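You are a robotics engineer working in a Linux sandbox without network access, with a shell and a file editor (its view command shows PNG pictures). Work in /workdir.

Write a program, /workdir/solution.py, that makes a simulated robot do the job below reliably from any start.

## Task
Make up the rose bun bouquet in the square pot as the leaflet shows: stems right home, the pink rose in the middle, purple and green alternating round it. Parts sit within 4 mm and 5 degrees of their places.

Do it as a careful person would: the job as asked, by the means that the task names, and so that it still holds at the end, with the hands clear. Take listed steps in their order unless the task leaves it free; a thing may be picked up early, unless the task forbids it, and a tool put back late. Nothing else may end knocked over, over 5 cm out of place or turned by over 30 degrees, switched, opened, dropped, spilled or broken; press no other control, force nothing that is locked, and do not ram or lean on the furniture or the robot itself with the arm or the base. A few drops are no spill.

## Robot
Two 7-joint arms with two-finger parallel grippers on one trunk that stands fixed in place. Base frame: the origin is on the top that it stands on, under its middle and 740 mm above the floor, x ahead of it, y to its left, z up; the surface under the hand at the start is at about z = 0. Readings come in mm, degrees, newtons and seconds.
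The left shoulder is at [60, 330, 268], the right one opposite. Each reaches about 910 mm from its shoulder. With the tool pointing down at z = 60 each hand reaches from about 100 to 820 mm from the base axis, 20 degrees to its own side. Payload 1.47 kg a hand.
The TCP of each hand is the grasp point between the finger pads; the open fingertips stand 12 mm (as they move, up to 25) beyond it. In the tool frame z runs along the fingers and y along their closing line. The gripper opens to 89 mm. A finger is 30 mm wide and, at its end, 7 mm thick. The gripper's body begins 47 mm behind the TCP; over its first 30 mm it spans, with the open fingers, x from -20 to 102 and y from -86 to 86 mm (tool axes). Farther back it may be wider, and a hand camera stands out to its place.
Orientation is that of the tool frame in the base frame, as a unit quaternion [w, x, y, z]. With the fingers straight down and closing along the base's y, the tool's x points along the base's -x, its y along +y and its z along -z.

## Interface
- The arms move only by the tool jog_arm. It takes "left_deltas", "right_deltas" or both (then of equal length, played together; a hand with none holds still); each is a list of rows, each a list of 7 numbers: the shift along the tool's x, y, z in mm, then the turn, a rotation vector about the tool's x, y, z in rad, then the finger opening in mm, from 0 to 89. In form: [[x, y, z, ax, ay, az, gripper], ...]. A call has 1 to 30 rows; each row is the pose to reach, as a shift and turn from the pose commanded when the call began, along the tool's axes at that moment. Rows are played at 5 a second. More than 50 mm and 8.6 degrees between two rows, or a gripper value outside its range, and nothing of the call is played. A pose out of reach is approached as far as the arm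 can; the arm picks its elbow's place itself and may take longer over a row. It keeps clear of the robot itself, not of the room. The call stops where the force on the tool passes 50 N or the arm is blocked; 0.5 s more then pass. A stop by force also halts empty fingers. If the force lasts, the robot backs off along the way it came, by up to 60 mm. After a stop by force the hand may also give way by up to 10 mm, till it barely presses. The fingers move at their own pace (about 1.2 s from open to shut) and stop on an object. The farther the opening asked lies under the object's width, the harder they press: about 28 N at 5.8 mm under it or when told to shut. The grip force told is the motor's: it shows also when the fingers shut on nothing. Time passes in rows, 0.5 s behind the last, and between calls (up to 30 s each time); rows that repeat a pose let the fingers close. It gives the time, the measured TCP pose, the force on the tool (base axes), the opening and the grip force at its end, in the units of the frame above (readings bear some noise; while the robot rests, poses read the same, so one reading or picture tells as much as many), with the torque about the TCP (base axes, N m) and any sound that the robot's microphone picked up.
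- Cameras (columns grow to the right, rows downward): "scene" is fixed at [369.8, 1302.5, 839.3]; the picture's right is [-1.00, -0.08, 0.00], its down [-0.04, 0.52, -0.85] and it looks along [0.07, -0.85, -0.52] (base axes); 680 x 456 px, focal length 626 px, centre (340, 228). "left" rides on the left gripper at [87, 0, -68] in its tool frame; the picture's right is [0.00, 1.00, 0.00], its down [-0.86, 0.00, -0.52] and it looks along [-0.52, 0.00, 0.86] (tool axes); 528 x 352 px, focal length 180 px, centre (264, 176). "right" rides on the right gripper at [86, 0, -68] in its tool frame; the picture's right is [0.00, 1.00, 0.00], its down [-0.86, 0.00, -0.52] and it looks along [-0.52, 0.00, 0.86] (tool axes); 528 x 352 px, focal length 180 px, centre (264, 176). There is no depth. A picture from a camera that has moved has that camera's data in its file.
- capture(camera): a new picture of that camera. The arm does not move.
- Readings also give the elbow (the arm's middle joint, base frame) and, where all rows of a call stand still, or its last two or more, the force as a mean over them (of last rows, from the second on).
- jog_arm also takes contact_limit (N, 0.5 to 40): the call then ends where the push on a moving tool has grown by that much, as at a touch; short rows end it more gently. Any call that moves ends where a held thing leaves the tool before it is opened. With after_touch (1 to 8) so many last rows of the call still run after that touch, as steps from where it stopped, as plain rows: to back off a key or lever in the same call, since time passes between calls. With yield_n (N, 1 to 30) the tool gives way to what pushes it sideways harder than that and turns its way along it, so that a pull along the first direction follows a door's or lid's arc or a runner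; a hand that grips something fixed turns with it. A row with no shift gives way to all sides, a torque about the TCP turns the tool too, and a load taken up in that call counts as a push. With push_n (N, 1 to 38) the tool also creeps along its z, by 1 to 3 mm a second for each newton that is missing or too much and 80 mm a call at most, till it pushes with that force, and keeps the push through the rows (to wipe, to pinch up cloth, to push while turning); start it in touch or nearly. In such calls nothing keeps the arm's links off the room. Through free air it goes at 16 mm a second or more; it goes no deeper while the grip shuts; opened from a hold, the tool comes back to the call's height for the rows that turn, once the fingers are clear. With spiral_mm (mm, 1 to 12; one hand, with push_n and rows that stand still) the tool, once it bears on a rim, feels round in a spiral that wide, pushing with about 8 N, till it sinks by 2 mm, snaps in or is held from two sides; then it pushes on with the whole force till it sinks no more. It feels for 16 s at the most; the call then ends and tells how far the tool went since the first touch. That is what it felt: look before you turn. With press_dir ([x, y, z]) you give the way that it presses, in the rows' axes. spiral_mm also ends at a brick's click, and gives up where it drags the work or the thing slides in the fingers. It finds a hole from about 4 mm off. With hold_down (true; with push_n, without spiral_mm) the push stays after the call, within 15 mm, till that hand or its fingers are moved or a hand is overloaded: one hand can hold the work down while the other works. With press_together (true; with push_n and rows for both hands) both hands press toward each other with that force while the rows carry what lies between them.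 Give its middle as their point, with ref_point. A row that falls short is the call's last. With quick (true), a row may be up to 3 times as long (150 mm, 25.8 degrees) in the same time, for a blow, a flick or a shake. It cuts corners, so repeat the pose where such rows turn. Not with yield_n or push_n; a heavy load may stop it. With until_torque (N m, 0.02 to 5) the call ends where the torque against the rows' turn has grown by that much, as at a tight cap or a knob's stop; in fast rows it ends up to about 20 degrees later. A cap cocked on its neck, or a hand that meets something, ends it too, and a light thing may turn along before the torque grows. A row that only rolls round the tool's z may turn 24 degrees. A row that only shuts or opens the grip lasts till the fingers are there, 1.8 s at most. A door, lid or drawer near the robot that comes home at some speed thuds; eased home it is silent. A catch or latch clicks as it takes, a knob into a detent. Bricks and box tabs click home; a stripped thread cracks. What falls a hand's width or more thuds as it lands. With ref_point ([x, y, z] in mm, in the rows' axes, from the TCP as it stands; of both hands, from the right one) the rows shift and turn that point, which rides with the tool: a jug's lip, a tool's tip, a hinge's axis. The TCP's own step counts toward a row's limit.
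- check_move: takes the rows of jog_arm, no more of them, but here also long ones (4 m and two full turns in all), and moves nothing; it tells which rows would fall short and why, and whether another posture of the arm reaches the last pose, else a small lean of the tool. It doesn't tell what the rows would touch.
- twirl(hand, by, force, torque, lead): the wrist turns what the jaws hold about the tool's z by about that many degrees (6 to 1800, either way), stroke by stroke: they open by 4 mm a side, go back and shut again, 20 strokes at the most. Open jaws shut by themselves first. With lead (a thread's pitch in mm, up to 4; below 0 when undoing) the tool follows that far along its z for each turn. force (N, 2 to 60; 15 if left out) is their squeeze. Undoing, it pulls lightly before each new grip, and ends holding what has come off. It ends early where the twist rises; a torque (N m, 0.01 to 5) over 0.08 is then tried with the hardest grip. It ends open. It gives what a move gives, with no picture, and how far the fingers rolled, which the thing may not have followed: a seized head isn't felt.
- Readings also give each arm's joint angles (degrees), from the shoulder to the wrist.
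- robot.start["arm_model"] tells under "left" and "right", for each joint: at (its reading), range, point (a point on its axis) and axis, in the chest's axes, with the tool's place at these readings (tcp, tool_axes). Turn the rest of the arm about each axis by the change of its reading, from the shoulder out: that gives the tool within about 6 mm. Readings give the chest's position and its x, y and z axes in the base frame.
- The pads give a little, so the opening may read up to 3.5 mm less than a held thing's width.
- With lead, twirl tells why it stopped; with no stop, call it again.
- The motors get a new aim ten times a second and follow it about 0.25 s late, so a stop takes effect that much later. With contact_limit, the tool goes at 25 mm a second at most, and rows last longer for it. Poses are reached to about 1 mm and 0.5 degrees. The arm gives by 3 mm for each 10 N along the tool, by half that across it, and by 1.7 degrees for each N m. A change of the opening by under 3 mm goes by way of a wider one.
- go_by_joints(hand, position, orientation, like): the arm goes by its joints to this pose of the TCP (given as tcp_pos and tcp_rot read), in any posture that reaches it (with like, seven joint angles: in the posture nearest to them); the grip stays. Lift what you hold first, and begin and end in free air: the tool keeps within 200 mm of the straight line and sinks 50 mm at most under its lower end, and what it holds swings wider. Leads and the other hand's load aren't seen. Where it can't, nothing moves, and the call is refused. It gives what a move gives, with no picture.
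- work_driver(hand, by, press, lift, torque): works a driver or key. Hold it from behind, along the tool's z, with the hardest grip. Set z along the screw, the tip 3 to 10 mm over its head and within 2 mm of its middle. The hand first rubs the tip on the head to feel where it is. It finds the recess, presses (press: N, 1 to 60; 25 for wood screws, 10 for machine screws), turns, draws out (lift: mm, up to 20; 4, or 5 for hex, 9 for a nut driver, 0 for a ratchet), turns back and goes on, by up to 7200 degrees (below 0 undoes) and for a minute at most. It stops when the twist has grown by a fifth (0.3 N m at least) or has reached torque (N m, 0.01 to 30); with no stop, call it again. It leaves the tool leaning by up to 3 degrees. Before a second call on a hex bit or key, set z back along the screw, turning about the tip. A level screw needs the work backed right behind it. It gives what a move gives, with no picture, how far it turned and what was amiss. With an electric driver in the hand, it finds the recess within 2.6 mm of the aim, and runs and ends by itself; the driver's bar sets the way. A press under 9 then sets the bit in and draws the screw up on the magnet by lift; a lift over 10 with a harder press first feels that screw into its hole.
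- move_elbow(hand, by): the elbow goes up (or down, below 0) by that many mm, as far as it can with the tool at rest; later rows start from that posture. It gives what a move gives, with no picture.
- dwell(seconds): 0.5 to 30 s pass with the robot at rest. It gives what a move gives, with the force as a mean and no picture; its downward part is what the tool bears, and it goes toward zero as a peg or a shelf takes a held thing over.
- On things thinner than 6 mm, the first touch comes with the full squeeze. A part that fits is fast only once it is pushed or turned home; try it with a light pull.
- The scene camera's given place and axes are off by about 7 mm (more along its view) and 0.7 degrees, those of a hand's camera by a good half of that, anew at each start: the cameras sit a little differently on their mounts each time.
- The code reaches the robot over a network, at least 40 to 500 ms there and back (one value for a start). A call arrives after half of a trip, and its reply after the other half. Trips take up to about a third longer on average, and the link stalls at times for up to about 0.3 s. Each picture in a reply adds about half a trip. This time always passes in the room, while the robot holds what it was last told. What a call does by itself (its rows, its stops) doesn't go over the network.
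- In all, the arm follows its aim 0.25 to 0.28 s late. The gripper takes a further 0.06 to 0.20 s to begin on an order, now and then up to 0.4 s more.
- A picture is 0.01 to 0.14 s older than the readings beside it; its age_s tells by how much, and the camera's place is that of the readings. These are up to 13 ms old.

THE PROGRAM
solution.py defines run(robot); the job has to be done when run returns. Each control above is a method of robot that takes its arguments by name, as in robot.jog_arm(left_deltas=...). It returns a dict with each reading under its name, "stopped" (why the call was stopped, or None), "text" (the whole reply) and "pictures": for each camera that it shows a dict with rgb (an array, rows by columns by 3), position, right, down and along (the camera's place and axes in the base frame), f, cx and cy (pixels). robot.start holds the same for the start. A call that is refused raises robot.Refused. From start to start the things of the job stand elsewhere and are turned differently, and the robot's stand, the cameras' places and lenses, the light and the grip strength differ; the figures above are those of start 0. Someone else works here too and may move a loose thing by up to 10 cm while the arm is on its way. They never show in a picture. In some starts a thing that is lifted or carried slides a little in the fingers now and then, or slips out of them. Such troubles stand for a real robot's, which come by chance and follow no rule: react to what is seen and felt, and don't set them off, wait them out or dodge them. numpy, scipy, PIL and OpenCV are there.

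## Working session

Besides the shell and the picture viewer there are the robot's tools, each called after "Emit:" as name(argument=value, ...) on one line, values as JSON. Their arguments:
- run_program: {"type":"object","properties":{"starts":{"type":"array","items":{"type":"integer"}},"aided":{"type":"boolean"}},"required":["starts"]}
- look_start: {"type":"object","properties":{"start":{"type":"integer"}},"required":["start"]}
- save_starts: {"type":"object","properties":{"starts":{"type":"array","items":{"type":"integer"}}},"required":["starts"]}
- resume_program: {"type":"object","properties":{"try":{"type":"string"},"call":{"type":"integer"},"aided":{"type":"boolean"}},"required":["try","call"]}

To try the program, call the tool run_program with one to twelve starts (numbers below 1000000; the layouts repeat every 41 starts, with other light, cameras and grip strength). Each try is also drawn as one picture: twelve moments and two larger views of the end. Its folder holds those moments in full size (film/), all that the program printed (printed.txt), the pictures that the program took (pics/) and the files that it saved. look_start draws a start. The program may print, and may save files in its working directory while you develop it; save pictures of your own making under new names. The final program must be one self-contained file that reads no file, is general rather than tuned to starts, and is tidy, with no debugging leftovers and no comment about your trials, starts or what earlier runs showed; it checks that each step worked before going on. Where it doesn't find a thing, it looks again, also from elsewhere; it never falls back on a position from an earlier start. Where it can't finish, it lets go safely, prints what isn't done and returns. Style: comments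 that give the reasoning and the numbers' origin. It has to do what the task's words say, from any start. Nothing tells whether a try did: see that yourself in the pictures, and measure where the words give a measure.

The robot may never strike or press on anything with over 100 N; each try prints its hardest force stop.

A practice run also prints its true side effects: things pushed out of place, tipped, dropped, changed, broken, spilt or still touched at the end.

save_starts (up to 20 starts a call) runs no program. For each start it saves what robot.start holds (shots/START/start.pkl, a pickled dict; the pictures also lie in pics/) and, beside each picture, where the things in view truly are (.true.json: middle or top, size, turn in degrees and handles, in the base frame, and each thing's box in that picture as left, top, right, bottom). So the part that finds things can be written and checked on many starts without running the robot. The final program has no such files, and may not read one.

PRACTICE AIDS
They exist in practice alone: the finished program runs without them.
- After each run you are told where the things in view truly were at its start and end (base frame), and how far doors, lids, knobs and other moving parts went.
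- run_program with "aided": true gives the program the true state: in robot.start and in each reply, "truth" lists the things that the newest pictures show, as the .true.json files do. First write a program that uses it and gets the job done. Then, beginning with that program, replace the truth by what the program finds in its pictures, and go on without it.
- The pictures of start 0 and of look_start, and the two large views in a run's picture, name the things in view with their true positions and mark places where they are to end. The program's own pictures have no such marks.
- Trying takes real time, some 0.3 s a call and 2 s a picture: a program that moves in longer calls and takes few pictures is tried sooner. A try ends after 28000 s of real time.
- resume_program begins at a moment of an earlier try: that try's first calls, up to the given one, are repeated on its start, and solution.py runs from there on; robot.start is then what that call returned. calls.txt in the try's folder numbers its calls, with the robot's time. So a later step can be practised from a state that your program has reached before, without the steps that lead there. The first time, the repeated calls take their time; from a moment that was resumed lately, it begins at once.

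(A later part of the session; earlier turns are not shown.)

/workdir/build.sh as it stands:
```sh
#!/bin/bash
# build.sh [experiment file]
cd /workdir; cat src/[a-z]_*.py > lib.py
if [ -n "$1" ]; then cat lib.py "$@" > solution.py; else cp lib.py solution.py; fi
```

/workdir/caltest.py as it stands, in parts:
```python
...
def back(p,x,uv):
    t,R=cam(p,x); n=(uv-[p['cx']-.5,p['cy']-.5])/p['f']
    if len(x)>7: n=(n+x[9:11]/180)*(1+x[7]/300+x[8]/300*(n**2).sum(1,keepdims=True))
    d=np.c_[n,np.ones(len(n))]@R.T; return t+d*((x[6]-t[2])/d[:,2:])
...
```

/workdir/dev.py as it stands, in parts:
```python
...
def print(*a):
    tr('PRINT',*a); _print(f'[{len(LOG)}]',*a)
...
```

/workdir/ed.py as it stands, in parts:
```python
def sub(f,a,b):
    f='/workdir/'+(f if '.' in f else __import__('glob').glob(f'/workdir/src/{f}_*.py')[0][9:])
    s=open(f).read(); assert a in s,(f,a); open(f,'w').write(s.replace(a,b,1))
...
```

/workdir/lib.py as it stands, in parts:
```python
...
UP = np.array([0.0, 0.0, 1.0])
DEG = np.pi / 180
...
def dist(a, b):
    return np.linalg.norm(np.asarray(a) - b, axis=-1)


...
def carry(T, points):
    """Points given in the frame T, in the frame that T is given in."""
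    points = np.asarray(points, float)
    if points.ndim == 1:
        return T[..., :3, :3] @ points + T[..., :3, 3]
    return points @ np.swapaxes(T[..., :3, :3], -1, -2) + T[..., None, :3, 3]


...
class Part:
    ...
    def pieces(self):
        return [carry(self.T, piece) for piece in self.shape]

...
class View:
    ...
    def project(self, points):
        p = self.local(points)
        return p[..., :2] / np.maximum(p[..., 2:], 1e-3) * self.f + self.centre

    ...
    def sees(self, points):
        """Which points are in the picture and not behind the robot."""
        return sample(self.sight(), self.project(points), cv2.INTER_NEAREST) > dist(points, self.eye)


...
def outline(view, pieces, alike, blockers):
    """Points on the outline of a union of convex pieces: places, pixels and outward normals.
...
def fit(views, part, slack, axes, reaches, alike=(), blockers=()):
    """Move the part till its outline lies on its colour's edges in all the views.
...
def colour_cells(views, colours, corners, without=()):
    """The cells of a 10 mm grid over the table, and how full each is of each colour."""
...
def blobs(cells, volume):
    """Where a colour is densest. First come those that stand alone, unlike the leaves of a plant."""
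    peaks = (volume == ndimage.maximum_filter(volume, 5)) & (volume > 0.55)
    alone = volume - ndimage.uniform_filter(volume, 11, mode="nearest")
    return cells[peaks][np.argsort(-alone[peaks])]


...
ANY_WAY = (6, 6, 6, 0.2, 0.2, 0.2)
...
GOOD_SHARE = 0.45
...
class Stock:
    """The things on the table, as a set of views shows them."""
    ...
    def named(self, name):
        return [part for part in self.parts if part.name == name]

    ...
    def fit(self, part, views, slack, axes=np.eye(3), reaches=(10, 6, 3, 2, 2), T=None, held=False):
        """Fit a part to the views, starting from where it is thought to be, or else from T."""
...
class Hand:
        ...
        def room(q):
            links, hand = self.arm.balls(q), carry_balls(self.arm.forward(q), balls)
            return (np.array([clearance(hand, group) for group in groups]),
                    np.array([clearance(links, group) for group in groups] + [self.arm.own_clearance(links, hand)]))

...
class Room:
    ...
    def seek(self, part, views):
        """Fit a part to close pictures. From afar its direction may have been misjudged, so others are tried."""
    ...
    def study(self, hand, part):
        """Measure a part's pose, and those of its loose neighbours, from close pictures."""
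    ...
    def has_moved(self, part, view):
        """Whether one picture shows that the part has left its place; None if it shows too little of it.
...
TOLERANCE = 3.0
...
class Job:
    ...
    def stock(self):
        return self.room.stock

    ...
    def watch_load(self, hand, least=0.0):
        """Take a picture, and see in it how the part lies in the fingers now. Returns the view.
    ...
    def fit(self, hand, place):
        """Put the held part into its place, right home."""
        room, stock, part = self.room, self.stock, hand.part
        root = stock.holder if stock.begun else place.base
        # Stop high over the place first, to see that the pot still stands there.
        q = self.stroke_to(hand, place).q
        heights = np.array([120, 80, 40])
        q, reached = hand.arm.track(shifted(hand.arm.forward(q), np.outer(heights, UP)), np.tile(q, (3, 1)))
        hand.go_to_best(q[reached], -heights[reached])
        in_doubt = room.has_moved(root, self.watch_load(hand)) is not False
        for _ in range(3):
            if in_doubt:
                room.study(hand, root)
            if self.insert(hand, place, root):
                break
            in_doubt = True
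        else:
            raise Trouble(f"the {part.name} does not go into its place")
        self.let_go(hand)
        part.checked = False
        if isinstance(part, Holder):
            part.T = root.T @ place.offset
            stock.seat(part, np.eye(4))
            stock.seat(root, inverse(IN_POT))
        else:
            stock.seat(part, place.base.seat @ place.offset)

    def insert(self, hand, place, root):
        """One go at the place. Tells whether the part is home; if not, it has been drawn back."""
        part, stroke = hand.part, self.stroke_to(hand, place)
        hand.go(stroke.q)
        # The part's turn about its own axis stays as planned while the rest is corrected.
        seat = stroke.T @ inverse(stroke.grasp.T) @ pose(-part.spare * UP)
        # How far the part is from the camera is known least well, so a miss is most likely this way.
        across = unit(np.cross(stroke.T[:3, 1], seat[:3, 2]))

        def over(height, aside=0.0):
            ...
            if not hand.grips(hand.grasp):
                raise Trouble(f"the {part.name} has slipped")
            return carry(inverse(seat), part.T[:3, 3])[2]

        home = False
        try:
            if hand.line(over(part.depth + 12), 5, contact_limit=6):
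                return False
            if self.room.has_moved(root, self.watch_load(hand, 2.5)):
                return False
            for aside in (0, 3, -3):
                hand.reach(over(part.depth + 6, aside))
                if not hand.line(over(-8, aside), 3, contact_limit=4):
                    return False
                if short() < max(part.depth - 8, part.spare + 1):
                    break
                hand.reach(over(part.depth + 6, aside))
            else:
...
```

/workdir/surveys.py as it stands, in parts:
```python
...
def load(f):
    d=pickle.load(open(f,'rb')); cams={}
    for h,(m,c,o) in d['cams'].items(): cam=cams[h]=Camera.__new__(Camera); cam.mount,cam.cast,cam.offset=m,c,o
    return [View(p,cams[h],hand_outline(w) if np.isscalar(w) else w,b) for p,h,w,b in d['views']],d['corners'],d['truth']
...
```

```bash
cd /workdir; cat src/h_hand.py src/j_room.py
```

```text
# ------------------------------------------------------------------ moving

class Hand:
    """One arm with its gripper and camera."""

    def __init__(self, robot, name, room):
        self.robot, self.name, self.room = robot, name, room
        self.arm = Arm(robot.start, name)
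        self.camera = Camera(robot.start["pictures"][name], robot.start[name + "_tcp_pos"])
        self.other = None
        self.part = self.grasp = None  # what it holds, and how
        self.bias = np.eye(4)  # the pose that this part seems to have, in the frame of the one that it has
        self.shunned = []  # postures that it failed to get to
        self.mishaps = []  # places where it failed to take a part
        self.trail = []  # postures that it has swung through
        self.read(robot.start)
        self.opening = min(self.width, OPEN)

    def read(self, reply):
        w, x, y, z = reply[self.name + "_tcp_rot"]
        self.T = pose(reply[self.name + "_tcp_pos"], Rotation.from_quat([x, y, z, w]).as_matrix())
        self.q = np.radians(reply[self.name + "_joint angles"])
        self.width = reply[self.name + "_width"]
        self.pressing = reply[self.name + "_finger_force"] > 3
        if self.part:
            self.part.T = self.T @ inverse(self.grasp.T)

    @property
    def load(self):
        """Balls of what it holds, in the tool frame."""
        return carry_balls(inverse(self.grasp.T), self.part.balls) if self.part else np.zeros((0, 4))

    def grips(self, grasp):
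        """Whether the fingers bear on something as wide as that grasp takes."""
        return self.pressing and abs(self.width - grasp.width) < 3.5

    def look(self):
        picture = self.robot.capture(camera=self.name)["pictures"][self.name]
        body = [self.arm.balls(self.q)[0, :14], self.other.shape(self.other.q), MAST_BALLS,
                self.arm.column_balls, self.other.arm.column_balls]
        return View(picture, self.camera, self.foreground(), np.vstack(body))

    def blank_view(self):
        """A view that tells what this camera can see past its own fingers and their load."""
        return View(self.robot.start["pictures"][self.name], self.camera, self.foreground())

    def foreground(self):
        load = [carry(inverse(self.grasp.T), piece) for piece in self.part.shape] if self.part else []
        return hand_outline(self.width) + load

    def balls(self):
        return np.vstack([hand_balls(self.width), self.load])

    def shape(self, q):
        """The larger balls of this arm and its hand in a posture."""
        hand = hand_balls(OPEN)
        hand = np.vstack([hand[hand[:, 3] > 6], [(0, y, -5, 22) for y in (-48, 48)]])
        return np.vstack([self.arm.balls(q)[0], carry_balls(self.arm.forward(q)[0], hand)])

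    def body(self):
        """This arm as obstacles for the other."""
        return self.arm.column + [Balls(self.shape(self.q) + [0, 0, 0, 12])]

    def shoulder(self):
        """What of this arm cannot make way for the other."""
        return self.arm.column + [Cylinder(pose(self.arm.foot), 205, 450, 105)]

    def link_clearance(self, q, balls, solids):
        """For postures q: how clear the links are of the solids, and the hand (balls) of its own arm."""
        links, hand = self.arm.balls(q), carry_balls(self.arm.forward(q), balls)
        return np.minimum(clearance(links, solids), self.arm.own_clearance(links, hand))

    def clearances(self, q, balls, solids):
        """For postures q: the clearance of the hand (balls), and that of the links."""
        return clearance(carry_balls(self.arm.forward(q), balls), solids), self.link_clearance(q, balls, solids)

    def obstacles(self, *but):
        return self.room.solids(self.part, *but) + self.other.body()

    def cost(self, q):
        """How little the arm likes postures: those that are awkward, far off, have failed, or tip a heavy load."""
        failed = sum(np.abs(q - bad).max(1) < 0.3 for bad in self.shunned)
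        cost = self.arm.awkwardness(q) + 0.03 * np.abs(q - self.q).sum(1) + 6 * failed
        if self.part and self.part.heavy:
            tilt = angle_between((self.arm.forward(q) @ inverse(self.grasp.T))[:, :3, 2], UP)
            cost += 30 * np.maximum(tilt - 10 * DEG, 0)
        return cost

    def righted(self, q):
        """Postures near q in which the load hangs plumb."""
        T = self.arm.forward(q)
        load = frame(UP, (T @ inverse(self.grasp.T))[:, :3, 0])
        return self.arm.track(pose(T[:, :3, 3], load @ self.grasp.T[:3, :3]), q)[0]

    def jog(self, poses, opening=None, **options):
        """Play the poses as rows. Returns why the call was stopped, or None."""
        if opening is not None:
            self.opening = float(np.clip(opening, 0, OPEN))
        steps = inverse(self.T) @ np.array(poses)
        rows = np.c_[steps[:, :3, 3], turn_of(steps[:, :3, :3]), np.full(len(steps), self.opening)]
        try:
            reply = self.robot.jog_arm(**{self.name + "_deltas": rows.tolist()}, **options)
        except self.robot.Refused as refusal:
            raise Trouble(f"a move of the {self.name} hand was refused: {refusal}")
        self.read(reply)
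        return reply["stopped"]

    def line(self, goal, step=25.0, **options):
        """Go straight to the pose. Returns why the call was stopped, or None."""
        start = self.T
        shift, spin = goal[:3, 3] - start[:3, 3], turn_of(goal[:3, :3] @ start[:3, :3].T)
        n = int(np.clip(np.ceil(max(np.linalg.norm(shift) / step, np.linalg.norm(spin) / 0.1)), 1, 30))
        share = np.arange(1, n + 1)[:, None] / n
        return self.jog(pose(start[:3, 3] + share * shift, turn(share * spin) @ start[:3, :3]), **options)

    def reach(self, goal, step=25.0, **options):
        """Go straight to the pose, and make sure of being there."""
        stopped = self.line(goal, step, **options)
        miss = inverse(goal) @ self.T
        if stopped or np.linalg.norm(miss[:3, 3]) > 5 or np.linalg.norm(turn_of(miss[:3, :3])) > 2.5 * DEG:
            raise Trouble(f"the {self.name} hand fell short ({stopped or 'out of reach'})")

    def grip(self, opening):
        """Move the fingers and wait for them."""
        self.jog([self.T] * 2, opening)

    def press(self, direction, force, **options):
        """Creep that way till the push has that force."""
        self.jog([self.T] * 10, push_n=force, press_dir=(direction @ self.T[:3, :3]).tolist(), **options)

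    def route(self, goal, solids):
        """Postures that lead to the goal by straight moves of the joints, clear of the solids.

        A road map of random postures is searched, and only the legs that are wanted get checked.
        The way that the arm came by is on the map too, so it always finds out of a corner again.
        """
        balls = self.balls()
        ends = np.array([self.q, goal])
        tips = self.arm.forward(ends)[:, :3, 3]
        # What the arm seems to touch at either end is reckoned apart, or that would excuse other touches.
        body = np.concatenate([self.arm.balls(ends), carry_balls(self.arm.forward(ends), balls)], 1)
        touched = [solid for solid in solids if clearance(body, [solid]).min() < 3]
        groups = [[solid] for solid in touched] + [[solid for solid in solids if solid not in touched]]

        def room(q):
            links, hand = self.arm.balls(q), carry_balls(self.arm.forward(q), balls)
            return (np.array([clearance(hand, group) for group in groups]),
                    np.array([clearance(links, group) for group in groups] + [self.arm.own_clearance(links, hand)]))

        hand_room, link_room = (gaps[:, None] for gaps in room(ends))

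        def free(q):
            # 25 mm round the hand and 10 round the links, but no more than the ends have while near them.
            hand, links = room(q)
            away = dist(self.arm.forward(q)[:, None, :3, 3], tips)
            away += 60 * np.abs(q[:, None] - ends).max(2)
            return ((hand > np.minimum((hand_room - 1.5 + 0.12 * away).min(2), 25)).all(0)
                    & (links > np.minimum((link_room - 3 + 0.03 * away).min(2), 10)).all(0))

        weights = np.array([1.3, 1.3, 1, 1, 0.5, 0.5, 0.25])
        rng = np.random.default_rng(0)
        nodes, blocked, checked = ends, set(), set()
        for spread, lean in ((0, 0), (0.25, 0.12), (0.5, 0.25), (0.25, 0.8), (0.9, 0.45)):
            if spread:
                q = ends[0] + rng.uniform(-0.1, 1.1, (150, 1)).clip(0, 1) * (ends[1] - ends[0])
                q += spread * rng.normal(size=q.shape) * [1, 0.8, 0.5, 0.8, 1, 1, 1]
                q[:, 1] = np.maximum(q[:, 1] - lean, -MOST_LEAN)  # leaning back lifts the hand and draws it in
                if self.part and self.part.heavy:
                    q = self.righted(q)
                q = np.vstack(self.trail[-12:] * (spread == 0.5) + [q])
                q = np.clip(q, self.arm.low + 0.12, self.arm.high - 0.12)
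                nodes = np.vstack([nodes, q[free(q)][:70]])
            cost = dist(nodes[:, None] * weights, nodes * weights) + 0.15
            for i, j in blocked:
                cost[i, j] = 0
            for _ in range(150):
                before = dijkstra(cost, indices=1, return_predecessors=True)[1]
                if before[0] < 0:
                    break
                path = [0]
                while path[-1] != 1:
                    path.append(before[path[-1]])
                for i, j in zip(path, path[1:]):
                    if (i, j) not in checked:
                        n = 3 + int(np.linalg.norm((nodes[i] - nodes[j]) * weights) / 0.03)
                        q = np.linspace(nodes[i], nodes[j], n)[1:-1]
                        if not (free(q[len(q) // 8::6]).all() and free(q).all()):
                            blocked |= {(i, j), (j, i)}
                            cost[i, j] = cost[j, i] = 0
                            break
                        checked.add((i, j))
                else:
                    return nodes[path[1:]]
        raise Hitch(f"no free way for the {self.name} arm")

    def legs(self, a, b):
        """Split a move of the joints till each leg keeps well within go_by_joints' bounds."""
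        tips = self.arm.forward(np.linspace(a, b, 13))[:, :3, 3]
        if (dist(tips, np.linspace(tips[0], tips[-1], 13)).max() < 110
                and tips[:, 2].min() > min(tips[0, 2], tips[-1, 2]) - 30):
            return [b]
        return self.legs(a, (a + b) / 2) + self.legs((a + b) / 2, b)

    def go(self, goal):
        """Bring the arm into the posture by a free way."""
        if np.abs(goal - self.q).max() < 0.3 * DEG:
            return
        try:
            for _ in range(4):
                way = self.route(goal, self.obstacles())
                legs = [leg for a, b in zip([self.q, *way], way) for leg in self.legs(a, b)]
                # The robot has the last word on its elbow; where that ends up elsewhere, the way is planned anew.
                for leg in legs[:-1]:
                    self.swing(leg)
                    if np.ptp(self.arm.balls(np.array([leg, self.q])), axis=0).max() > 20:
                        break
                else:
                    return self.swing(goal)
            raise Hitch(f"the {self.name} arm does not keep to its way")
        except Hitch:
            self.shunned.append(goal)
            raise

    def swing(self, q, halvings=3):
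        """One straight move of the joints; one that is refused as a whole often passes in parts."""
        T = self.arm.forward(q)[0]
        x, y, z, w = Rotation.from_matrix(T[:3, :3]).as_quat().tolist()
        try:
            reply = self.robot.go_by_joints(hand=self.name, position=T[:3, 3].tolist(),
                                            orientation=[w, x, y, z], like=np.degrees(q).tolist())
        except self.robot.Refused as refusal:
            if not halvings:
                raise Hitch(f"a move of the {self.name} arm was refused: {refusal}")
            self.swing((self.q + q) / 2, halvings - 1)
            return self.swing(q, halvings - 1)
        self.trail.append(self.q)
        self.read(reply)
        if reply["stopped"]:
            raise Trouble(f"the {self.name} arm was stopped: {reply['stopped']}")

    def go_to_best(self, q, cost):
        """Go to the cheapest of the postures that is clear and can be got to; tells which, or None."""
        if not len(q):
            return None
        hand, links = self.clearances(q, self.balls(), self.obstacles())
        clear = np.flatnonzero((hand > 25) & (links > 15))
        for k in clear[np.argsort(cost[clear])][:4]:
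            try:
                self.go(q[k])
                return k
            except Hitch:
                continue
        return None


# ------------------------------------------------------------------ looking

class Room:
    """What is known of the surroundings, and the looking that finds it out."""

    def __init__(self, robot):
        self.hands = [Hand(robot, name, self) for name in HANDS]
        self.hands[0].other, self.hands[1].other = self.hands[::-1]
        self.feet = np.array([hand.arm.foot for hand in self.hands])
        self.rng = np.random.default_rng(0)
        self.corners, self.walls, self.stock, self.views = None, [], None, []

    def solids(self, *but):
        # Till they are found, things may stand anywhere; the tallest, a plant, is 300 mm high.
        things = self.stock.solids(*but) if self.stock else [Blanket(300, self.feet)]
        return [TABLE] + MAST + self.walls + things

    def survey(self):
        """Find all things from high up; where one is missing, look from more places."""
        first = self.stock is None
        for hand in self.hands:
            self.rise(hand)
        self.views = self.first_look() if first else []
        for more in (10 if first else 14, 8, 8):
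            self.stock = None
            self.look_round(more)
            if first:
                calibrate(self.views)
                self.corners, self.walls = find_table(self.views, self.feet)
            self.stock = Stock(self.views, self.corners, self.feet)
            if not self.stock.missing():
                return

    def rise(self, hand):
        """Bring the empty hand up over everything, straight up as far as that way is free."""
        T = shifted(hand.T, np.outer(np.arange(0, max(400 - hand.T[2, 3], 1), 15), UP))
        q, free = hand.arm.track(T, np.tile(hand.q, (len(T), 1)))
        if self.stock:
            gap = np.minimum(*hand.clearances(q, hand.balls(), hand.obstacles()))
            free &= gap > min(gap[0] - 2, 10)
        steps = np.cumprod(free).sum()
        if steps > 1:
            hand.line(T[steps - 1], 30)
        if self.stock and hand.T[2, 3] < 350:
            self.make_way(hand, [])
        hand.grip(OPEN)

    def first_look(self):
        """Turn each wrist round: that shows the table and the walls, with the arms still."""
        views = []
        for hand in self.hands:
            for roll in np.radians([135, 45, -45, -135]) * (1 if hand.q[6] > 0 else -1):
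                with suppress(Hitch):
                    hand.go(np.r_[hand.q[:6], roll])
                    views.append(hand.look())
        self.corners, self.walls = find_table(views, self.feet)
        return views

    def high_postures(self, hand, spots):
        """Poses and postures with the fingers pointing down, high over the spots."""
        n = len(spots)
        T = pose(spots + UP * self.rng.uniform(355, 420, (n, 1)),
                 frame(np.tile(-UP, (n, 1)), heading(self.rng.uniform(0, 2 * np.pi, n))))
        T = T[hand.arm.in_reach(T)]
        index, q = hand.arm.postures(T, 1)
        return T[index], q

    def look_round(self, more):
        """Add views from high up, each where it shows most of what has been seen least."""
        cells = plan_grid(self.corners.min(0), self.corners.max(0), 50).reshape(-1, 3)
        cells = cells[on_table(self.corners, cells, 10) & (dist(cells[:, None], self.feet).min(1) < 900)]

        def worth(view, points):
            return view.sees(points) * np.minimum(1, (520 / dist(points, view.eye)) ** 4)

        stations = {}
        for hand in self.hands:
            view = hand.blank_view()
            T, q = self.high_postures(hand, self.rng.choice(cells, 300))
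            stations[hand] = q, np.array([worth(view, carry(view.tool @ back, cells)) for back in inverse(T)])
        for _ in range(more):
            cover = sum((worth(view, cells) for view in self.views), np.zeros(len(cells)))
            # Each camera needs seven views or so to be calibrated.
            gain = {hand: shows @ np.exp(-cover / 1.5) / (1 + hand.cost(q) / 3)
                    * (1 + (sum(view.camera is hand.camera for view in self.views) < 7))
                    for hand, (q, shows) in stations.items()}
            for hand in sorted(self.hands, key=lambda hand: -gain[hand].max()):
                k = hand.go_to_best(stations[hand][0], -gain[hand])
                if k is not None:
                    self.views.append(hand.look())
                    stations[hand][1][k] = 0
                    break

    def make_way(self, hand, places):
        """Take this arm up, and out of the way that the other needs to work at the places."""
        shoulder = hand.other.arm.foot + 450 * UP
        lanes = [np.linspace(place + 350 * UP, end, 8) for place in places for end in (place, shoulder)]
        lanes = [Balls(np.c_[lane, np.zeros(len(lane))]) for lane in lanes]

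        def crowding(q):
            balls = np.array([hand.shape(posture) for posture in q])
            return (330 - clearance(balls[:, 8:], lanes, 330)) / 30

        n = 150
        spots = hand.arm.foot + heading(self.rng.uniform(0, 2 * np.pi, n)) * self.rng.uniform(300, 480, (n, 1))
        q = self.high_postures(hand, spots)[1]
        cost = crowding(q) + hand.cost(q)
        if hand.T[2, 3] < 350 or crowding([hand.q])[0] > 1.5:
            hand.go_to_best(q, cost)

    def free_hand(self, part):
        """The hand that is best placed to look at the part; the other makes way for it."""
        hand = min(self.hands, key=lambda hand: dist(hand.T[:3, 3], part.centre)
                   + 3 * max(dist(hand.arm.foot, part.centre) - 650, 0))
        self.make_way(hand.other, [part.centre])
        return hand

    def view_of(self, hand, part, earlier=()):
        """A close picture in which the part is in plain sight, from another side than the earlier ones."""
        n, marks, view = 500, carry(part.T, part.marks), hand.blank_view()
        aim = marks.mean(0)
        R = frame(-UP + self.rng.normal(0, 0.4, (n, 3)) * (1, 1, 0), heading(self.rng.uniform(0, 2 * np.pi, n)))
        # The part is to appear in the middle of the picture's upper half, which the fingers leave free.
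        ray = np.c_[self.rng.uniform(-0.6, 0.6, n), self.rng.uniform(-0.55, 0, n), np.ones(n)]
        far = self.rng.uniform(170, 330, n)
        T = pose(aim - (R @ carry(CAMERA, unit(ray) * far[:, None])[..., None])[..., 0], R)
        keep = hand.arm.in_reach(T) & (clearance(carry_balls(T, hand.balls()), hand.obstacles()) > 27)
        index, q = hand.arm.postures(T[keep], 1)
        T, far = T[keep][index], far[keep][index]
        eyes = carry(T, CAMERA[:3, 3])
        rays = marks[:, None] + unit(eyes[:, None] - marks)[:, :, None] * np.geomspace(8, 160, 8)[:, None]
        rays = np.concatenate([rays, 0 * rays[..., :1]], 3).reshape(-1, 8, 4)
        seen = (clearance(rays, self.solids(part, hand.part), 1) > 0).reshape(-1, len(marks))
        seen &= view.sees(carry(view.tool @ inverse(T), marks))
        cost = 8 * (1 - seen.mean(1)) + far / 80 + 0.5 * hand.cost(q) + 0.1 * np.abs(q - hand.q).sum(1)
        if isinstance(part, Pot):  # at a slant it is seen against the glare on the wood, or other white things
            cost += 15 * np.maximum(angle_between(eyes - aim, UP) - 25 * DEG, 0)
        for other in earlier:
            cost += 4 * np.maximum(1 - angle_between(eyes - aim, other.eye - aim) / (55 * DEG), 0)
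        if hand.go_to_best(q, cost) is None:
            raise Hitch(f"the {hand.name} hand cannot get a look at the {part.name}")
        return hand.look()

    def two_views(self, hand, part, earlier=()):
        """The earlier close pictures of a part, and two more."""
        views = list(earlier)
        for _ in range(2):
            views.append(self.view_of(hand, part, views))
        return views

    def seek(self, part, views):
        """Fit a part to close pictures. From afar its direction may have been misjudged, so others are tried."""
        stock = self.stock
        standing = isinstance(part, (Pot, Holder)) and part.tilt < 2 * DEG
        result = stock.fit(part, views, SLIDING if standing else ANY_WAY)
        if isinstance(part, Stem) and part.seat is None and result.share < 0.75:
            guesses = [result.T] + stalk_guesses(views, carry(part.T, 106 * UP), STEM_LENGTH)
            return max((stock.fit(part, views, ANY_WAY, T=T) for T in guesses), key=lambda r: r.seen * r.share)
        if isinstance(part, Rose) and len(views) > 2:
            turned = np.vstack([[np.eye(4)], Rose.tumbles]) @ pose(-part.middle * UP)
            others = (stock.fit(part, views, ANY_WAY, reaches=(5, 3, 2), T=T)
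                      for T in pose(part.moved_to(result.T).centre) @ turned)
            # Most roses stand, so a fallen one has to fit clearly better.
            return max([result, *others], key=lambda r: r.share + 0.06 * (r.T[2, 2] > 0.8))
        return result

    def measure(self, part, views):
        """Correct a part's pose from close pictures."""
        result = self.seek(part, views)
        if result.share < GOOD_SHARE + 0.1 * part.roughness:
            self.stock.keep_off(part)
            raise Trouble(f"the {part.name} is not where it was")
        self.stock.put_at(part, result.T)

    def study(self, hand, part):
        """Measure a part's pose, and those of its loose neighbours, from close pictures."""
        views = self.two_views(hand, part)
        # A rose that stands upright in the open shows nine tenths of its outline.
        if isinstance(part, Rose) and (part.tilt > 35 * DEG or self.stock.fit(part, views, ANY_WAY).share < 0.87):
            with suppress(Hitch):
                views = self.two_views(hand, part, views)
        self.measure(part, views)
        for other in self.stock.parts:
            if other not in (part, hand.part) and other.seat is None and dist(other.centre, part.centre) < 130:
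                result = self.stock.fit(other, views, SLIDING)
                if result.share > 0.6 and result.seen > 130:
                    self.stock.put_at(other, result.T)

    def has_moved(self, part, view):
        """Whether one picture shows that the part has left its place; None if it shows too little of it.

        The bouquet moves as one, so any of its smooth parts that is seen in place vouches for it.
        """
        witnesses = [part] if part.seat is None else [
            other for other in self.stock.parts if other.seat is not None and not other.roughness]
        moved = None
        for witness in witnesses:
            result = self.stock.fit(witness, [view], SLIDING)
            if result.seen >= 40:
                # One picture alone may be 2.5 mm off.
                shift = dist(witness.moved_to(result.T).centre, witness.centre)
                moved = bool(result.share < GOOD_SHARE or shift > 4 + witness.roughness)
                if not moved:
                    break
        return moved
```

```bash
cd /workdir; cat src/k_plan.py; cat dev.py; cat svtest.py; cat fc.py; cat final.py; cat ed.py
```

```text
# ------------------------------------------------------------------ planning a transfer

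APPROACH, LIFT, RETREAT = 70.0, 90.0, 60.0

# A straight way in and out again: the tool's pose at contact, the fingers' opening when they are
# off the part, the posture in which the way in begins, and the shift that leads out.
Stroke = namedtuple("Stroke", "cost hand grasp T opening q way_out")
NO_STROKE = Stroke(np.inf, *[None] * 6)


def cheapest(strokes):
    return min(strokes, key=lambda stroke: stroke.cost, default=NO_STROKE)


def best_stroke(hand, grasp, T, opening, legs, solids):
    """The best of the tool poses T, each with its straight legs (shift, balls, balls at its far end)."""
    gap = np.where(hand.arm.in_reach(T), FAR, 0)
    for shift, balls, far_balls in legs:
        for share in (0, 0.12, 0.3, 0.5, 0.75, 1):
            live = gap > 2
            at = carry_balls(shifted(T, share * shift)[live], far_balls if share > 0.7 else balls)
            # The far end is where free moves begin, and those are less exact.
            gap[live] = np.minimum(gap[live], clearance(at, solids, 15) - 5 * share ** 2)
    index, q = hand.arm.postures(T[gap > 2])
    if not len(q):
        return NO_STROKE
    index = np.flatnonzero(gap > 2)[index]
    ends, worst = [], 0
    for shift, balls, _ in legs:
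        at = q
        for share in (0, 0.5, 1):
            at, reached = hand.arm.track(shifted(T, share * shift)[index], at)
            link_gap = hand.link_clearance(at, balls, solids)
            cost = hand.cost(at) + 30 / np.maximum(link_gap, 1)
            worst = np.maximum(worst, np.where(reached & (link_gap > 8), cost, np.inf))
        ends.append(at)
    # Gaps beyond 8 mm are well over what the pictures and the arm can be off by.
    cost = worst + 12 / np.minimum(gap[index], 8)
    k = cost.argmin()
    if cost[k] == np.inf:
        return NO_STROKE
    return Stroke(cost[k], hand, grasp, T[index[k]], opening, ends[0][k],
                  np.broadcast_to(legs[1][0], (len(T), 3))[index[k]])


def plan_pick(hand, part, grasp, solids):
    """Come in along the fingers, shut them, and lift: straight up, or from under something, back as well."""
    T = part.T @ part.symmetry @ grasp.T
    back = -T[:, :3, 2]
    held = hand_balls(grasp.width)
    loaded = np.vstack([held, carry_balls(inverse(grasp.T), part.balls)])
    if part.tilt < 35 * DEG:  # it may stand in a hole or a cup
        ways = [(18, part.T[:3, 2], 0), (9, part.T[:3, 2], 1.5)] + [(9, back, 2)] * isinstance(part, Rose)
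    else:
        ways = [(18, UP, 0), (9, UP, 1.5), (9, back, 2)]
    for play, way_out, cost in ways:
        wide = hand_balls(grasp.width + play)
        stroke = best_stroke(hand, grasp, T, grasp.width + play,
                             [(APPROACH * back, wide, wide), (LIFT * way_out, held, loaded)], solids)
        if stroke.hand:
            cost += 2 * sum(dist(place, part.centre) < 30 for place in hand.mishaps)
            return stroke._replace(cost=stroke.cost + cost + grasp.cost)
    return NO_STROKE


def plan_put(hand, part, grasp, goal, way_in, solids):
    """Bring the part to the goal from way_in beside it, open a little, and draw back along the fingers."""
    T = goal @ part.symmetry @ grasp.T
    held, wide = hand_balls(grasp.width), hand_balls(grasp.width + 9)
    loaded = np.vstack([held, carry_balls(inverse(grasp.T), part.balls)])
    legs = [(way_in, held, loaded), (-RETREAT * T[:, :3, 2], wide, wide)]
    return best_stroke(hand, grasp, T, grasp.width + 9, legs, solids)


# A place in the bouquet: the part that takes the new one up, and the new one's pose in its frame.
Place = namedtuple("Place", "base offset")
# What to do with a part: pick it so, then fit it to the place or (rest not None) lay it down so.
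Plan = namedtuple("Plan", "cost part pick place rest")
NO_PLAN = Plan(np.inf, *[None] * 4)


def plan_fit(hand, part, grasp, place, solids):
    goal = place.base.T @ place.offset @ pose(part.spare * UP)
    return plan_put(hand, part, grasp, goal, part.entry * goal[:3, 2], solids)


def plan_lay(hand, part, grasp, rest, solids, short=5.0):
    """Laying down ends by touch, so the plan may stop short by that much."""
    return plan_put(hand, part, grasp, shifted(rest, short * UP), LIFT * UP, solids)


def resting_poses(room, part):
    """Poses in which the part could be laid down in the open."""
    spots = room.stock.free_spots(part, 40 if isinstance(part, Rose) else 85)
    spots = spots[np.abs(dist(spots[:, None], room.feet).min(1) - 420) < 220]
    for k in range(200 * bool(len(spots))):
        spot = spots[int(len(spots) * room.rng.uniform() ** 3)]
        yield pose(spot, turn(UP * room.rng.uniform(0, 2 * np.pi))) @ part.rests[k // 50 % len(part.rests)]


def plan_relay(room, part, picks, fits, solids):
    """Lay the part down so that it can be picked again for one of the fits (strokes), by either hand.

    Failing that, it is laid anywhere in the open, from where a second such move will do it.
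    """
    plans, makeshift = [], NO_PLAN
    for rest in resting_poses(room, part):
        second = min(fit.cost + plan_pick(fit.hand, part.moved_to(rest), fit.grasp, solids(fit.hand, part)).cost
                     for fit in fits)
        for pick in picks * bool(second < np.inf or not makeshift.part):
            put = plan_lay(pick.hand, part, pick.grasp, rest, solids(pick.hand, part))
            if put.hand:
                plan = Plan(pick.cost + put.cost + min(second, 40), part, pick, None, rest)
                if second < np.inf:
                    plans.append(plan)
                else:
                    makeshift = plan
                break
        if len(plans) >= 6:
            break
    return min(plans, key=lambda plan: plan.cost, default=makeshift)


def plan_transfer(room, parts, places, hands, solids):
    """The next thing to do toward getting one of the parts into one of the places.

    The hardest place goes first, while there is a choice of parts for it.
    """
    fits = [[plan_fit(hand, parts[0], grasp, place, solids(hand, *parts)) for hand in room.hands
             for grasp in parts[0].grasps if grasp.exact] for place in places]
    place, fits = max(zip(places, fits), key=lambda pair: np.nan_to_num(cheapest(pair[1]).cost, posinf=0))
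    fits = sorted((fit for fit in fits if fit.cost < np.inf), key=lambda fit: fit.cost + fit.grasp.cost)
    direct = [Plan(pick.cost + fit.cost, part, pick, place, None)
              for part in parts if not isinstance(part, Rose) or room.stock.stands_flat(part)
              for fit in fits if fit.hand in hands
              for pick in [plan_pick(fit.hand, part, fit.grasp, solids(fit.hand, part))] if pick.hand]
    best = min(direct, key=lambda plan: plan.cost, default=NO_PLAN)
    # A transfer without any difficulty costs about 5.
    if best.cost < 12 or not fits:
        return best
    picks = {part: sorted((plan_pick(hand, part, grasp, solids(hand, part)) for hand in hands
                           for grasp in part.grasps), key=lambda pick: pick.cost) for part in parts}
    for part in sorted(parts, key=lambda part: picks[part][0].cost):
        relay = plan_relay(room, part, [pick for pick in picks[part][:5] if pick.cost < np.inf],
                           fits[:3], solids) if picks[part][0].cost < np.inf else NO_PLAN
        if relay.cost < best.cost + 3:
            return relay._replace(place=place)
    return best



import pickle,time,traceback
np.set_printoptions(suppress=True,precision=1,linewidth=200)
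TR=[]; LOG=[]; TRUTH=[[]]
def tr(*a): TR.append(f'[{len([1 for k,r in LOG if not isinstance(r,str)])}] '+' '.join(map(str,a)))
class Rec:
    def __init__(s,r): s.r=r; s.start=r.start; s.Refused=r.Refused; s.n=0
    def __getattr__(s,k):
        f=getattr(s.r,k)
        def g(**kw):
            try: r=f(**kw)
            except s.Refused as e:
                LOG.append((k,str(e))); tr('REFUSED',k,e,{a:np.round(b,1).tolist() if a!='hand' else b for a,b in kw.items() if 'delt' not in a}); raise
            q=dict(r)
            if r.get('pictures'): q['pictures']={c:{a:b for a,b in p.items() if a!='rgb'} for c,p in r['pictures'].items()}
            LOG.append((k,q))
            if r.get('truth'): TRUTH[0]=r['truth']
            if k=='capture': tr('  pic',s.n,kw['camera']); s.n+=1
            else:
                h=kw.get('hand') or ('left' if 'left_deltas' in kw else 'right')
                extra=[l[:230].replace('the force on the tool changed by as much as was asked; the commanded pose now lies on the row\'s line, as far along as the tool got','touch') for l in r['text'].split('\n') if l and not l.startswith(('time','left_','right_','chest','left joints','right joints'))]
                if extra or 'contact_limit' in kw or 'push_n' in kw: tr('  ',k,h,r[h+'_tcp_pos'],'F',r[h+'_ft_force'],'w',r[h+'_width'],r[h+'_finger_force'],extra or '')
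            return r
        return g
def truth_err(name,T,part):
    best=''
    ts=[t for t in TRUTH[0] if {'pot':'gift','holder':'holder','stem':'cupped'}.get(name,name.split()[0]+' steamed') in t['name']]
    if ts:
        c=carry(T,UP*{'pot':43.5,'holder':81.7,'stem':57.5}.get(name,20.8)); t=min(ts,key=lambda t:dist(t['centre'],c))
        best=f"err {c-t['centre']} tilt {np.degrees(angle_between(T[:3,2],UP)):.1f}/{t['tilt']}"
    return best
_fit=Stock.fit
def fit_(self,part,views,slack,*a,**k):
    r=_fit(self,part,views,slack,*a,**k)
    if len(views)<5:
        d=inverse(k.get('T',part.T))@r.T
        tr('    fit',part.name,len(views),'H' if slack is IN_FINGERS else 'S' if slack is SLIDING else 'A',f'{r.share:.2f}/{r.seen}','moved',part.moved_to(r.T).centre-part.moved_to(k.get('T',part.T)).centre,f'{np.degrees(np.linalg.norm(turn_of(d[:3,:3]))):.1f}',truth_err(part.name,r.T,part))
    return r
Stock.fit=fit_
def wrap(cls,name,before=None,after=None):
    f=getattr(cls,name) if isinstance(cls,type) else cls[name]
    def g(*a,**k):
        if before: tr(name,before(*a,**k))
        t=time.process_time(); r=f(*a,**k)
        if after: tr(name,'->',after(r,*a,**k),f'{time.process_time()-t:.1f}s')
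        return r
    setattr(cls,name,g) if isinstance(cls,type) else cls.__setitem__(name,g)
def lean(g): return f'{np.degrees(np.arctan2(-g.T[2,0],-g.T[2,2])):.0f}/{g.width:.0f}'
wrap(globals(),'plan_transfer',after=lambda p,*a:f"{p.part.name} {p.part.centre} cost {p.cost:.1f} {p.pick.hand.name} {lean(p.pick.grasp)} open {p.pick.opening} "+('direct' if p.rest is None else f'relay {p.rest[:3,3]}') if p.part else 'NONE')
wrap(Room,'survey',after=lambda r,s:f"{len(s.views)} views, walls {len(s.walls)}, missing {s.stock.missing()} "+' '.join(f"{p.name[:3]}{'*' if p.seat is not None else ''}{p.centre.round()}" for p in s.stock.parts))
for n in ('pick','fit','lay_down','insert','inspect','leave'): wrap(Job,n,before=lambda *a:'')
_print=print
def print(*a):
    tr('PRINT',*a); _print(f'[{len(LOG)}]',*a)
_run=run
def run(robot):
    t=time.process_time()
    try: _run(Rec(robot))
    except BaseException:
        tr(traceback.format_exc()); _print(traceback.format_exc()[-600:])
    open('trace.txt','w').write('\n'.join(TR)); pickle.dump((robot.start,LOG),open('log.pkl','wb'))
    _print('cpu',round(time.process_time()-t))
from surveys import *
KEY={'pot':'gift','holder':'holder','stem':'cupped'}
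_bf=Stock.best_fit
def bf(self,guesses,views,slack,reaches):
    r=_bf(self,guesses,views,slack,reaches)
    if r:
        f=self.fit(r,near(views,r),slack,reaches=(2,)); r.q=f'{f.share:.2f}/{f.seen}'
    return r
Stock.best_fit=bf
for f in sorted(glob.glob('v/sv/*.pkl')) if len(sys.argv)<2 else sys.argv[1:]:
    V,corners,truth=load(f); t0=time.time(); S=Stock(V,corners,np.array([[60,330,0],[60,-330,0.]])); o=[]
    for p in S.parts:
        ts=[t for t in truth if KEY.get(p.name,p.name.split()[0]+' steamed') in t['name']]
        c=carry(p.T,UP*{'pot':43.5,'holder':81.7,'stem':57.5}.get(p.name,20.8)); e=min([dist(t['centre'],c) for t in ts],default=-1)
        o.append(f"{p.name[:3]}{'*' if p.seat is not None else ''} {e:.0f}"+(f"({p.q})" if hasattr(p,'q') else ''))
    print(f[5:-4],len(V),f'{time.time()-t0:.0f}s',S.missing(),*o,flush=True)
import pickle,sys,glob,io
exec(open('/workdir/lib.py').read())
np.set_printoptions(suppress=True,precision=1,linewidth=220)
G=globals()
class U(pickle.Unpickler):
    def find_class(s,mod,n): return G[n] if mod=='sol' else super().find_class(mod,n)
def cases(pat='*'):
    for f in sorted(glob.glob(f'/workdir/v/fc/{pat}.pkl')):
        for b in pickle.load(open(f,'rb')):
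            c=U(io.BytesIO(b)).load()
            for v in c['views']:
                if not hasattr(v,'gripper'): v.gripper=hand_outline(v.width) if v.width else []
            yield c
def true_pot(run):
    s,L=pickle.load(open(f'/workdir/runs/{run}/log.pkl','rb'))
    t=[t for r in [s]+[r for k,r in L[:60] if not isinstance(r,str)] for t in r.get('truth') or [] if 'gift' in t['name']][0]
    return pose([*t['centre'][:2],0],turn(UP*t['yaw']*DEG))
# final.py run... : end state of aided runs, from the last truth entries
import sys,pickle,numpy as np
np.set_printoptions(suppress=True,precision=1,linewidth=200)
for run in sys.argv[1:]:
    s,L=pickle.load(open(f'runs/{run}/log.pkl','rb')); T={}
    for k,r in L:
        if isinstance(r,str): continue
        tr=r.get('truth') or []
        for t in tr:
            if any(w in t['name'] for w in ('gift','holder','cupped','rose')):
                for key in [key for key in T if key[0]==t['name'] and np.linalg.norm(np.subtract(T[key]['centre'],t['centre']))<25]: del T[key]
                T[t['name'],tuple(t['centre'])]=t
    P=[t for t in T.values() if 'gift' in t['name']][-1]; H=[t for t in T.values() if 'holder' in t['name']][-1]
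    a=np.radians(H['yaw']); R=np.array([[np.cos(a),np.sin(a),0],[-np.sin(a),np.cos(a),0],[0,0,1]])
    o=[f"holder {R@np.subtract(H['centre'],P['centre'])} yaw {(H['yaw']-P['yaw']+45)%90-45:.1f} tilt {H['tilt']}"]
    for t in T.values():
        d=R@np.subtract(t['centre'],H['centre'])
        if t['centre'][2]>100 and np.hypot(*d[:2])<90 and 'holder' not in t['name'] and (t['centre'][2]<125 if 'cupped' in t['name'] else t['centre'][2]<225):
            r=np.hypot(*d[:2]); an=np.degrees(np.arctan2(d[1],d[0]))
            o.append(f"{t['name'][:3]} r{r:.1f} side{r*np.radians(an%90-45) if r>20 else 0:.1f} z{t['centre'][2]:.1f} t{t['tilt']}")
    print(run,' | '.join(o))
def sub(f,a,b):
    f='/workdir/'+(f if '.' in f else __import__('glob').glob(f'/workdir/src/{f}_*.py')[0][9:])
    s=open(f).read(); assert a in s,(f,a); open(f,'w').write(s.replace(a,b,1))
def between(f,a,b,new):
    f=__import__('glob').glob(f'/workdir/src/{f}_*.py')[0]
    s=open(f).read(); i=s.index(a); j=s.index(b,i) if b else len(s); open(f,'w').write(s[:i]+new+s[j:])
```

```bash
cd /workdir; cat > /tmp/e.py <<'EOF'
import sys; sys.path.insert(0,'/workdir')
from ed import *
sub('m','''        for _ in range(3):
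            if in_doubt:
                room.study(hand, root)
            if self.insert(hand, place, root):
                break
''','''        for go in range(3):
            was = root.centre
            if in_doubt:
                room.study(hand, root)
            # One picture may raise a false alarm; it is not heeded again once two have shown that nothing moved.
            if self.insert(hand, place, root if go == 0 or dist(was, root.centre) > TOLERANCE else None):
                break
''')
sub('m','''    def insert(self, hand, place, root):
        """One go at the place. Tells whether the part is home; if not, it has been drawn back."""''','''    def insert(self, hand, place, watched):
        """One go at the place, given up if the watched part is seen to have moved.

        Tells whether the held part is home; if not, it has been drawn back.
        """''')
sub('m','''            if self.room.has_moved(root, self.watch_load(hand, 2.5)):
''','''            view = self.watch_load(hand, 2.5)
            if watched and self.room.has_moved(watched, view):
''')
sub('j','''        # A rose that stands upright in the open shows nine tenths of its outline.
        if isinstance(part, Rose) and (part.tilt > 35 * DEG or self.stock.fit(part, views, ANY_WAY).share < 0.87):
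            with suppress(Hitch):
''','''        share = self.seek(part, views).share
        # Two more views settle a doubt. A rose that stands upright in the open shows nine tenths of its outline.
        if (part.tilt > 35 * DEG or share < 0.87) if isinstance(part, Rose) else abs(share - GOOD_SHARE) < 0.15:
            with suppress(Hitch):
''')
EOF
python3 /tmp/e.py; ./build.sh; cat surveys.py; ls v/sv; timeout 500 python3 svtest.py v/sv/018_start16_88.pkl v/sv/018_start17_102.pkl
```

```text
# surveys.py: cache every survey of the given runs as v/sv/<run>_<call>.pkl ; load(f) gives views, corners, truth
import sys,pickle,glob,os,re,time
exec(open('/workdir/lib.py').read()); np.set_printoptions(suppress=True,precision=1,linewidth=220)
def P(run): return [f for f in sorted(glob.glob(f'runs/{run}/pics/*.png'),key=lambda f:int(os.path.basename(f).split('_')[0])) if not os.path.basename(f).startswith('000')]
def walk(run):
    """yields (call, view) for each capture, with calibrated cameras; the room is kept up to date"""
    s,L=pickle.load(open(f'runs/{run}/log.pkl','rb')); L=[(k,r) for k,r in L if not isinstance(r,str)]; files=P(run)
    class R:
        start=s
        def capture(self,camera): return self.r
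    rb=R(); room=Room(rb); i=0; out=[]
    for n,(k,r) in enumerate(L):
        if k!='capture':
            for h in room.hands:
                if h.name+'_tcp_pos' in r: h.read(r)
            continue
        c=list(r['pictures'])[0]; i+=1
        if c=='scene': continue
        rb.r=dict(r,pictures={c:dict(r['pictures'][c],rgb=cv2.imread(files[i-1])[...,::-1].copy())})
        v=room.hands[HANDS.index(c)].look(); v.truth=r.get('truth') or []; v.call=n+1; v.hand=c; v.n=i-1; out.append(v)
    return room,out
def load(f):
    d=pickle.load(open(f,'rb')); cams={}
    for h,(m,c,o) in d['cams'].items(): cam=cams[h]=Camera.__new__(Camera); cam.mount,cam.cast,cam.offset=m,c,o
    return [View(p,cams[h],hand_outline(w) if np.isscalar(w) else w,b) for p,h,w,b in d['views']],d['corners'],d['truth']
if __name__=='__main__':
  os.makedirs('v/sv',exist_ok=True)
  for run in sys.argv[1:]:
    room,V=walk(run)
    try: S=[(int(a),int(b)) for a,b in re.findall(r'\[(\d+)\] survey -> (\d+) views',open(f'runs/{run}/trace.txt').read())]
    except FileNotFoundError: S=[(V[min(len(V),18)-1].call,min(len(V),18))]
    for j,(call,n) in enumerate(S):
        W=[v for v in V if v.call<=call][-n:]
        if j==0: calibrate(W); corners,_=find_table(W,room.feet)
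        truth={(t['name'],tuple(t['centre'])):t for v in W for t in v.truth}
        pickle.dump(dict(cams={h.name:(h.camera.mount,h.camera.cast,h.camera.offset) for h in room.hands},views=[(v.picture,v.hand,v.gripper,v.body) for v in W],corners=corners,truth=list(truth.values())),open(f'v/sv/{run}_{call}.pkl','wb'))
    print(run,S,flush=True)
013_start26_202.pkl
013_start26_44.pkl
013_start26_447.pkl
013_start26_596.pkl
013_start26_631.pkl
013_start26_714.pkl
013_start26_867.pkl
013_start26_959.pkl
014_start10_48.pkl
014_start14_47.pkl
014_start1_45.pkl
015_start0_107.pkl
015_start0_229.pkl
015_start0_365.pkl
015_start0_487.pkl
015_start0_51.pkl
015_start0_764.pkl
015_start0_862.pkl
015_start26_44.pkl
018_start15_46.pkl
018_start16_146.pkl
018_start16_88.pkl
018_start17_102.pkl
018_start17_175.pkl
018_start17_222.pkl
018_start17_260.pkl
018_start17_358.pkl
018_start17_437.pkl
018_start17_45.pkl
018_start17_478.pkl
018_start17_523.pkl
018_start17_616.pkl
018_start17_660.pkl
018_start18_100.pkl
018_start18_158.pkl
018_start18_40.pkl
018_start16_88 34 19s ['stem'] hol 1(0.82/2859) pot 1(0.84/2120) ste 0(0.86/805) ste 1(0.76/547) ste 1(0.74/513) gre 1(0.98/652) gre 2(0.98/781) pur 2(0.99/794) pur 2(0.99/488) pin 2(0.99/771)
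018_start17_102 14 15s [] hol 1(0.63/1480) pot 1(0.80/755) ste 1(0.82/376) ste 1(0.69/330) ste 1(0.68/474) ste 17(0.72/233) gre 3(0.99/255) gre 3(0.98/255) pur 2(0.99/203) pur 3(1.00/276) pin 2(0.97/307)
```

```bash
cd /workdir; cat > t9.py <<'EOF'
from surveys import *
f=sys.argv[1]
V,corners,truth=load(f)
st=[t for t in truth if 'cupped' in t['name']]
for t in st: print(t['centre'],t.get('tilt'),t.get('yaw'),t.get('size'))
S=Stock(V,corners,np.array([[60,330,0],[60,-330,0.]]))
for p in S.named('stem'): print('found',carry(p.T,57.5*UP),np.degrees(p.tilt).round(1),p.share)
cells,(g,)=colour_cells(V,['stem'],corners)
print(blobs(cells,g)[:30])
c=np.array(eval(sys.argv[2]),float)
ims=[]
for v in sorted(V,key=lambda v:dist(v.eye,c)):
    if v.sees(c[None])[0] and len(ims)<8:
        u=v.project(c).astype(int); im=cv2.copyMakeBorder(v.rgb,50,50,50,50,0)[u[1]:u[1]+100,u[0]:u[0]+100]
        im=cv2.resize(im,None,fx=3.5,fy=3.5,interpolation=cv2.INTER_CUBIC)
        for p in S.named('stem'):
            for pc in p.pieces():
                for x in v.project(pc)[::4]:
                    x=((x-u+50+.5)*3.5).astype(int); cv2.circle(im,(int(x[0]),int(x[1])),1,(255,0,0),-1)
        cv2.putText(im,f'{dist(v.eye,c):.0f}',(5,15),0,.5,(255,255,255)); ims.append(im)
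while len(ims)<8: ims.append(0*ims[0])
cv2.imwrite('v/a.png',np.vstack([np.hstack(ims[:4]),np.hstack(ims[4:])])[...,::-1])
EOF
python3 t9.py v/sv/018_start16_88.pkl 815,316,20
```

```text
[854.0, 507.0, 15.0] 78 -172.0 [55.0, 52.0, 115.0]
[815.0, 316.0, 15.0] 78 -29.0 [55.0, 52.0, 115.0]
[716.0, 225.0, 35.0] 55 176.0 [55.0, 52.0, 115.0]
[650.0, 84.0, 15.0] 78 -52.0 [55.0, 52.0, 115.0]
found [649.7  83.6  15.2] 77.9 0.8546583850931677
found [716.3 225.   34. ] 54.4 0.761384335154827
found [854.2 506.1  14.9] 77.6 0.7334630350194552
[[ 616.   54.   30.]
 [ 696.  264.   60.]
 [1096.  414.  130.]
 [ 846.  554.   30.]
 [ 616.  384.  160.]
 [ 786.  284.   40.]
 [ 276. -436.   60.]
 [1216.  454.  110.]
 [ 396. -256.   60.]
 [ 386. -286.   90.]
 [ 366. -266.   30.]
 [ 646.  414.   90.]
 [ 356. -296.   60.]
 [ 576.  414.   90.]
 [ 596.  354.   10.]
 [ 606.  414.   10.]
 [ 626.  374.  110.]
 [1226.  384.   60.]]
```

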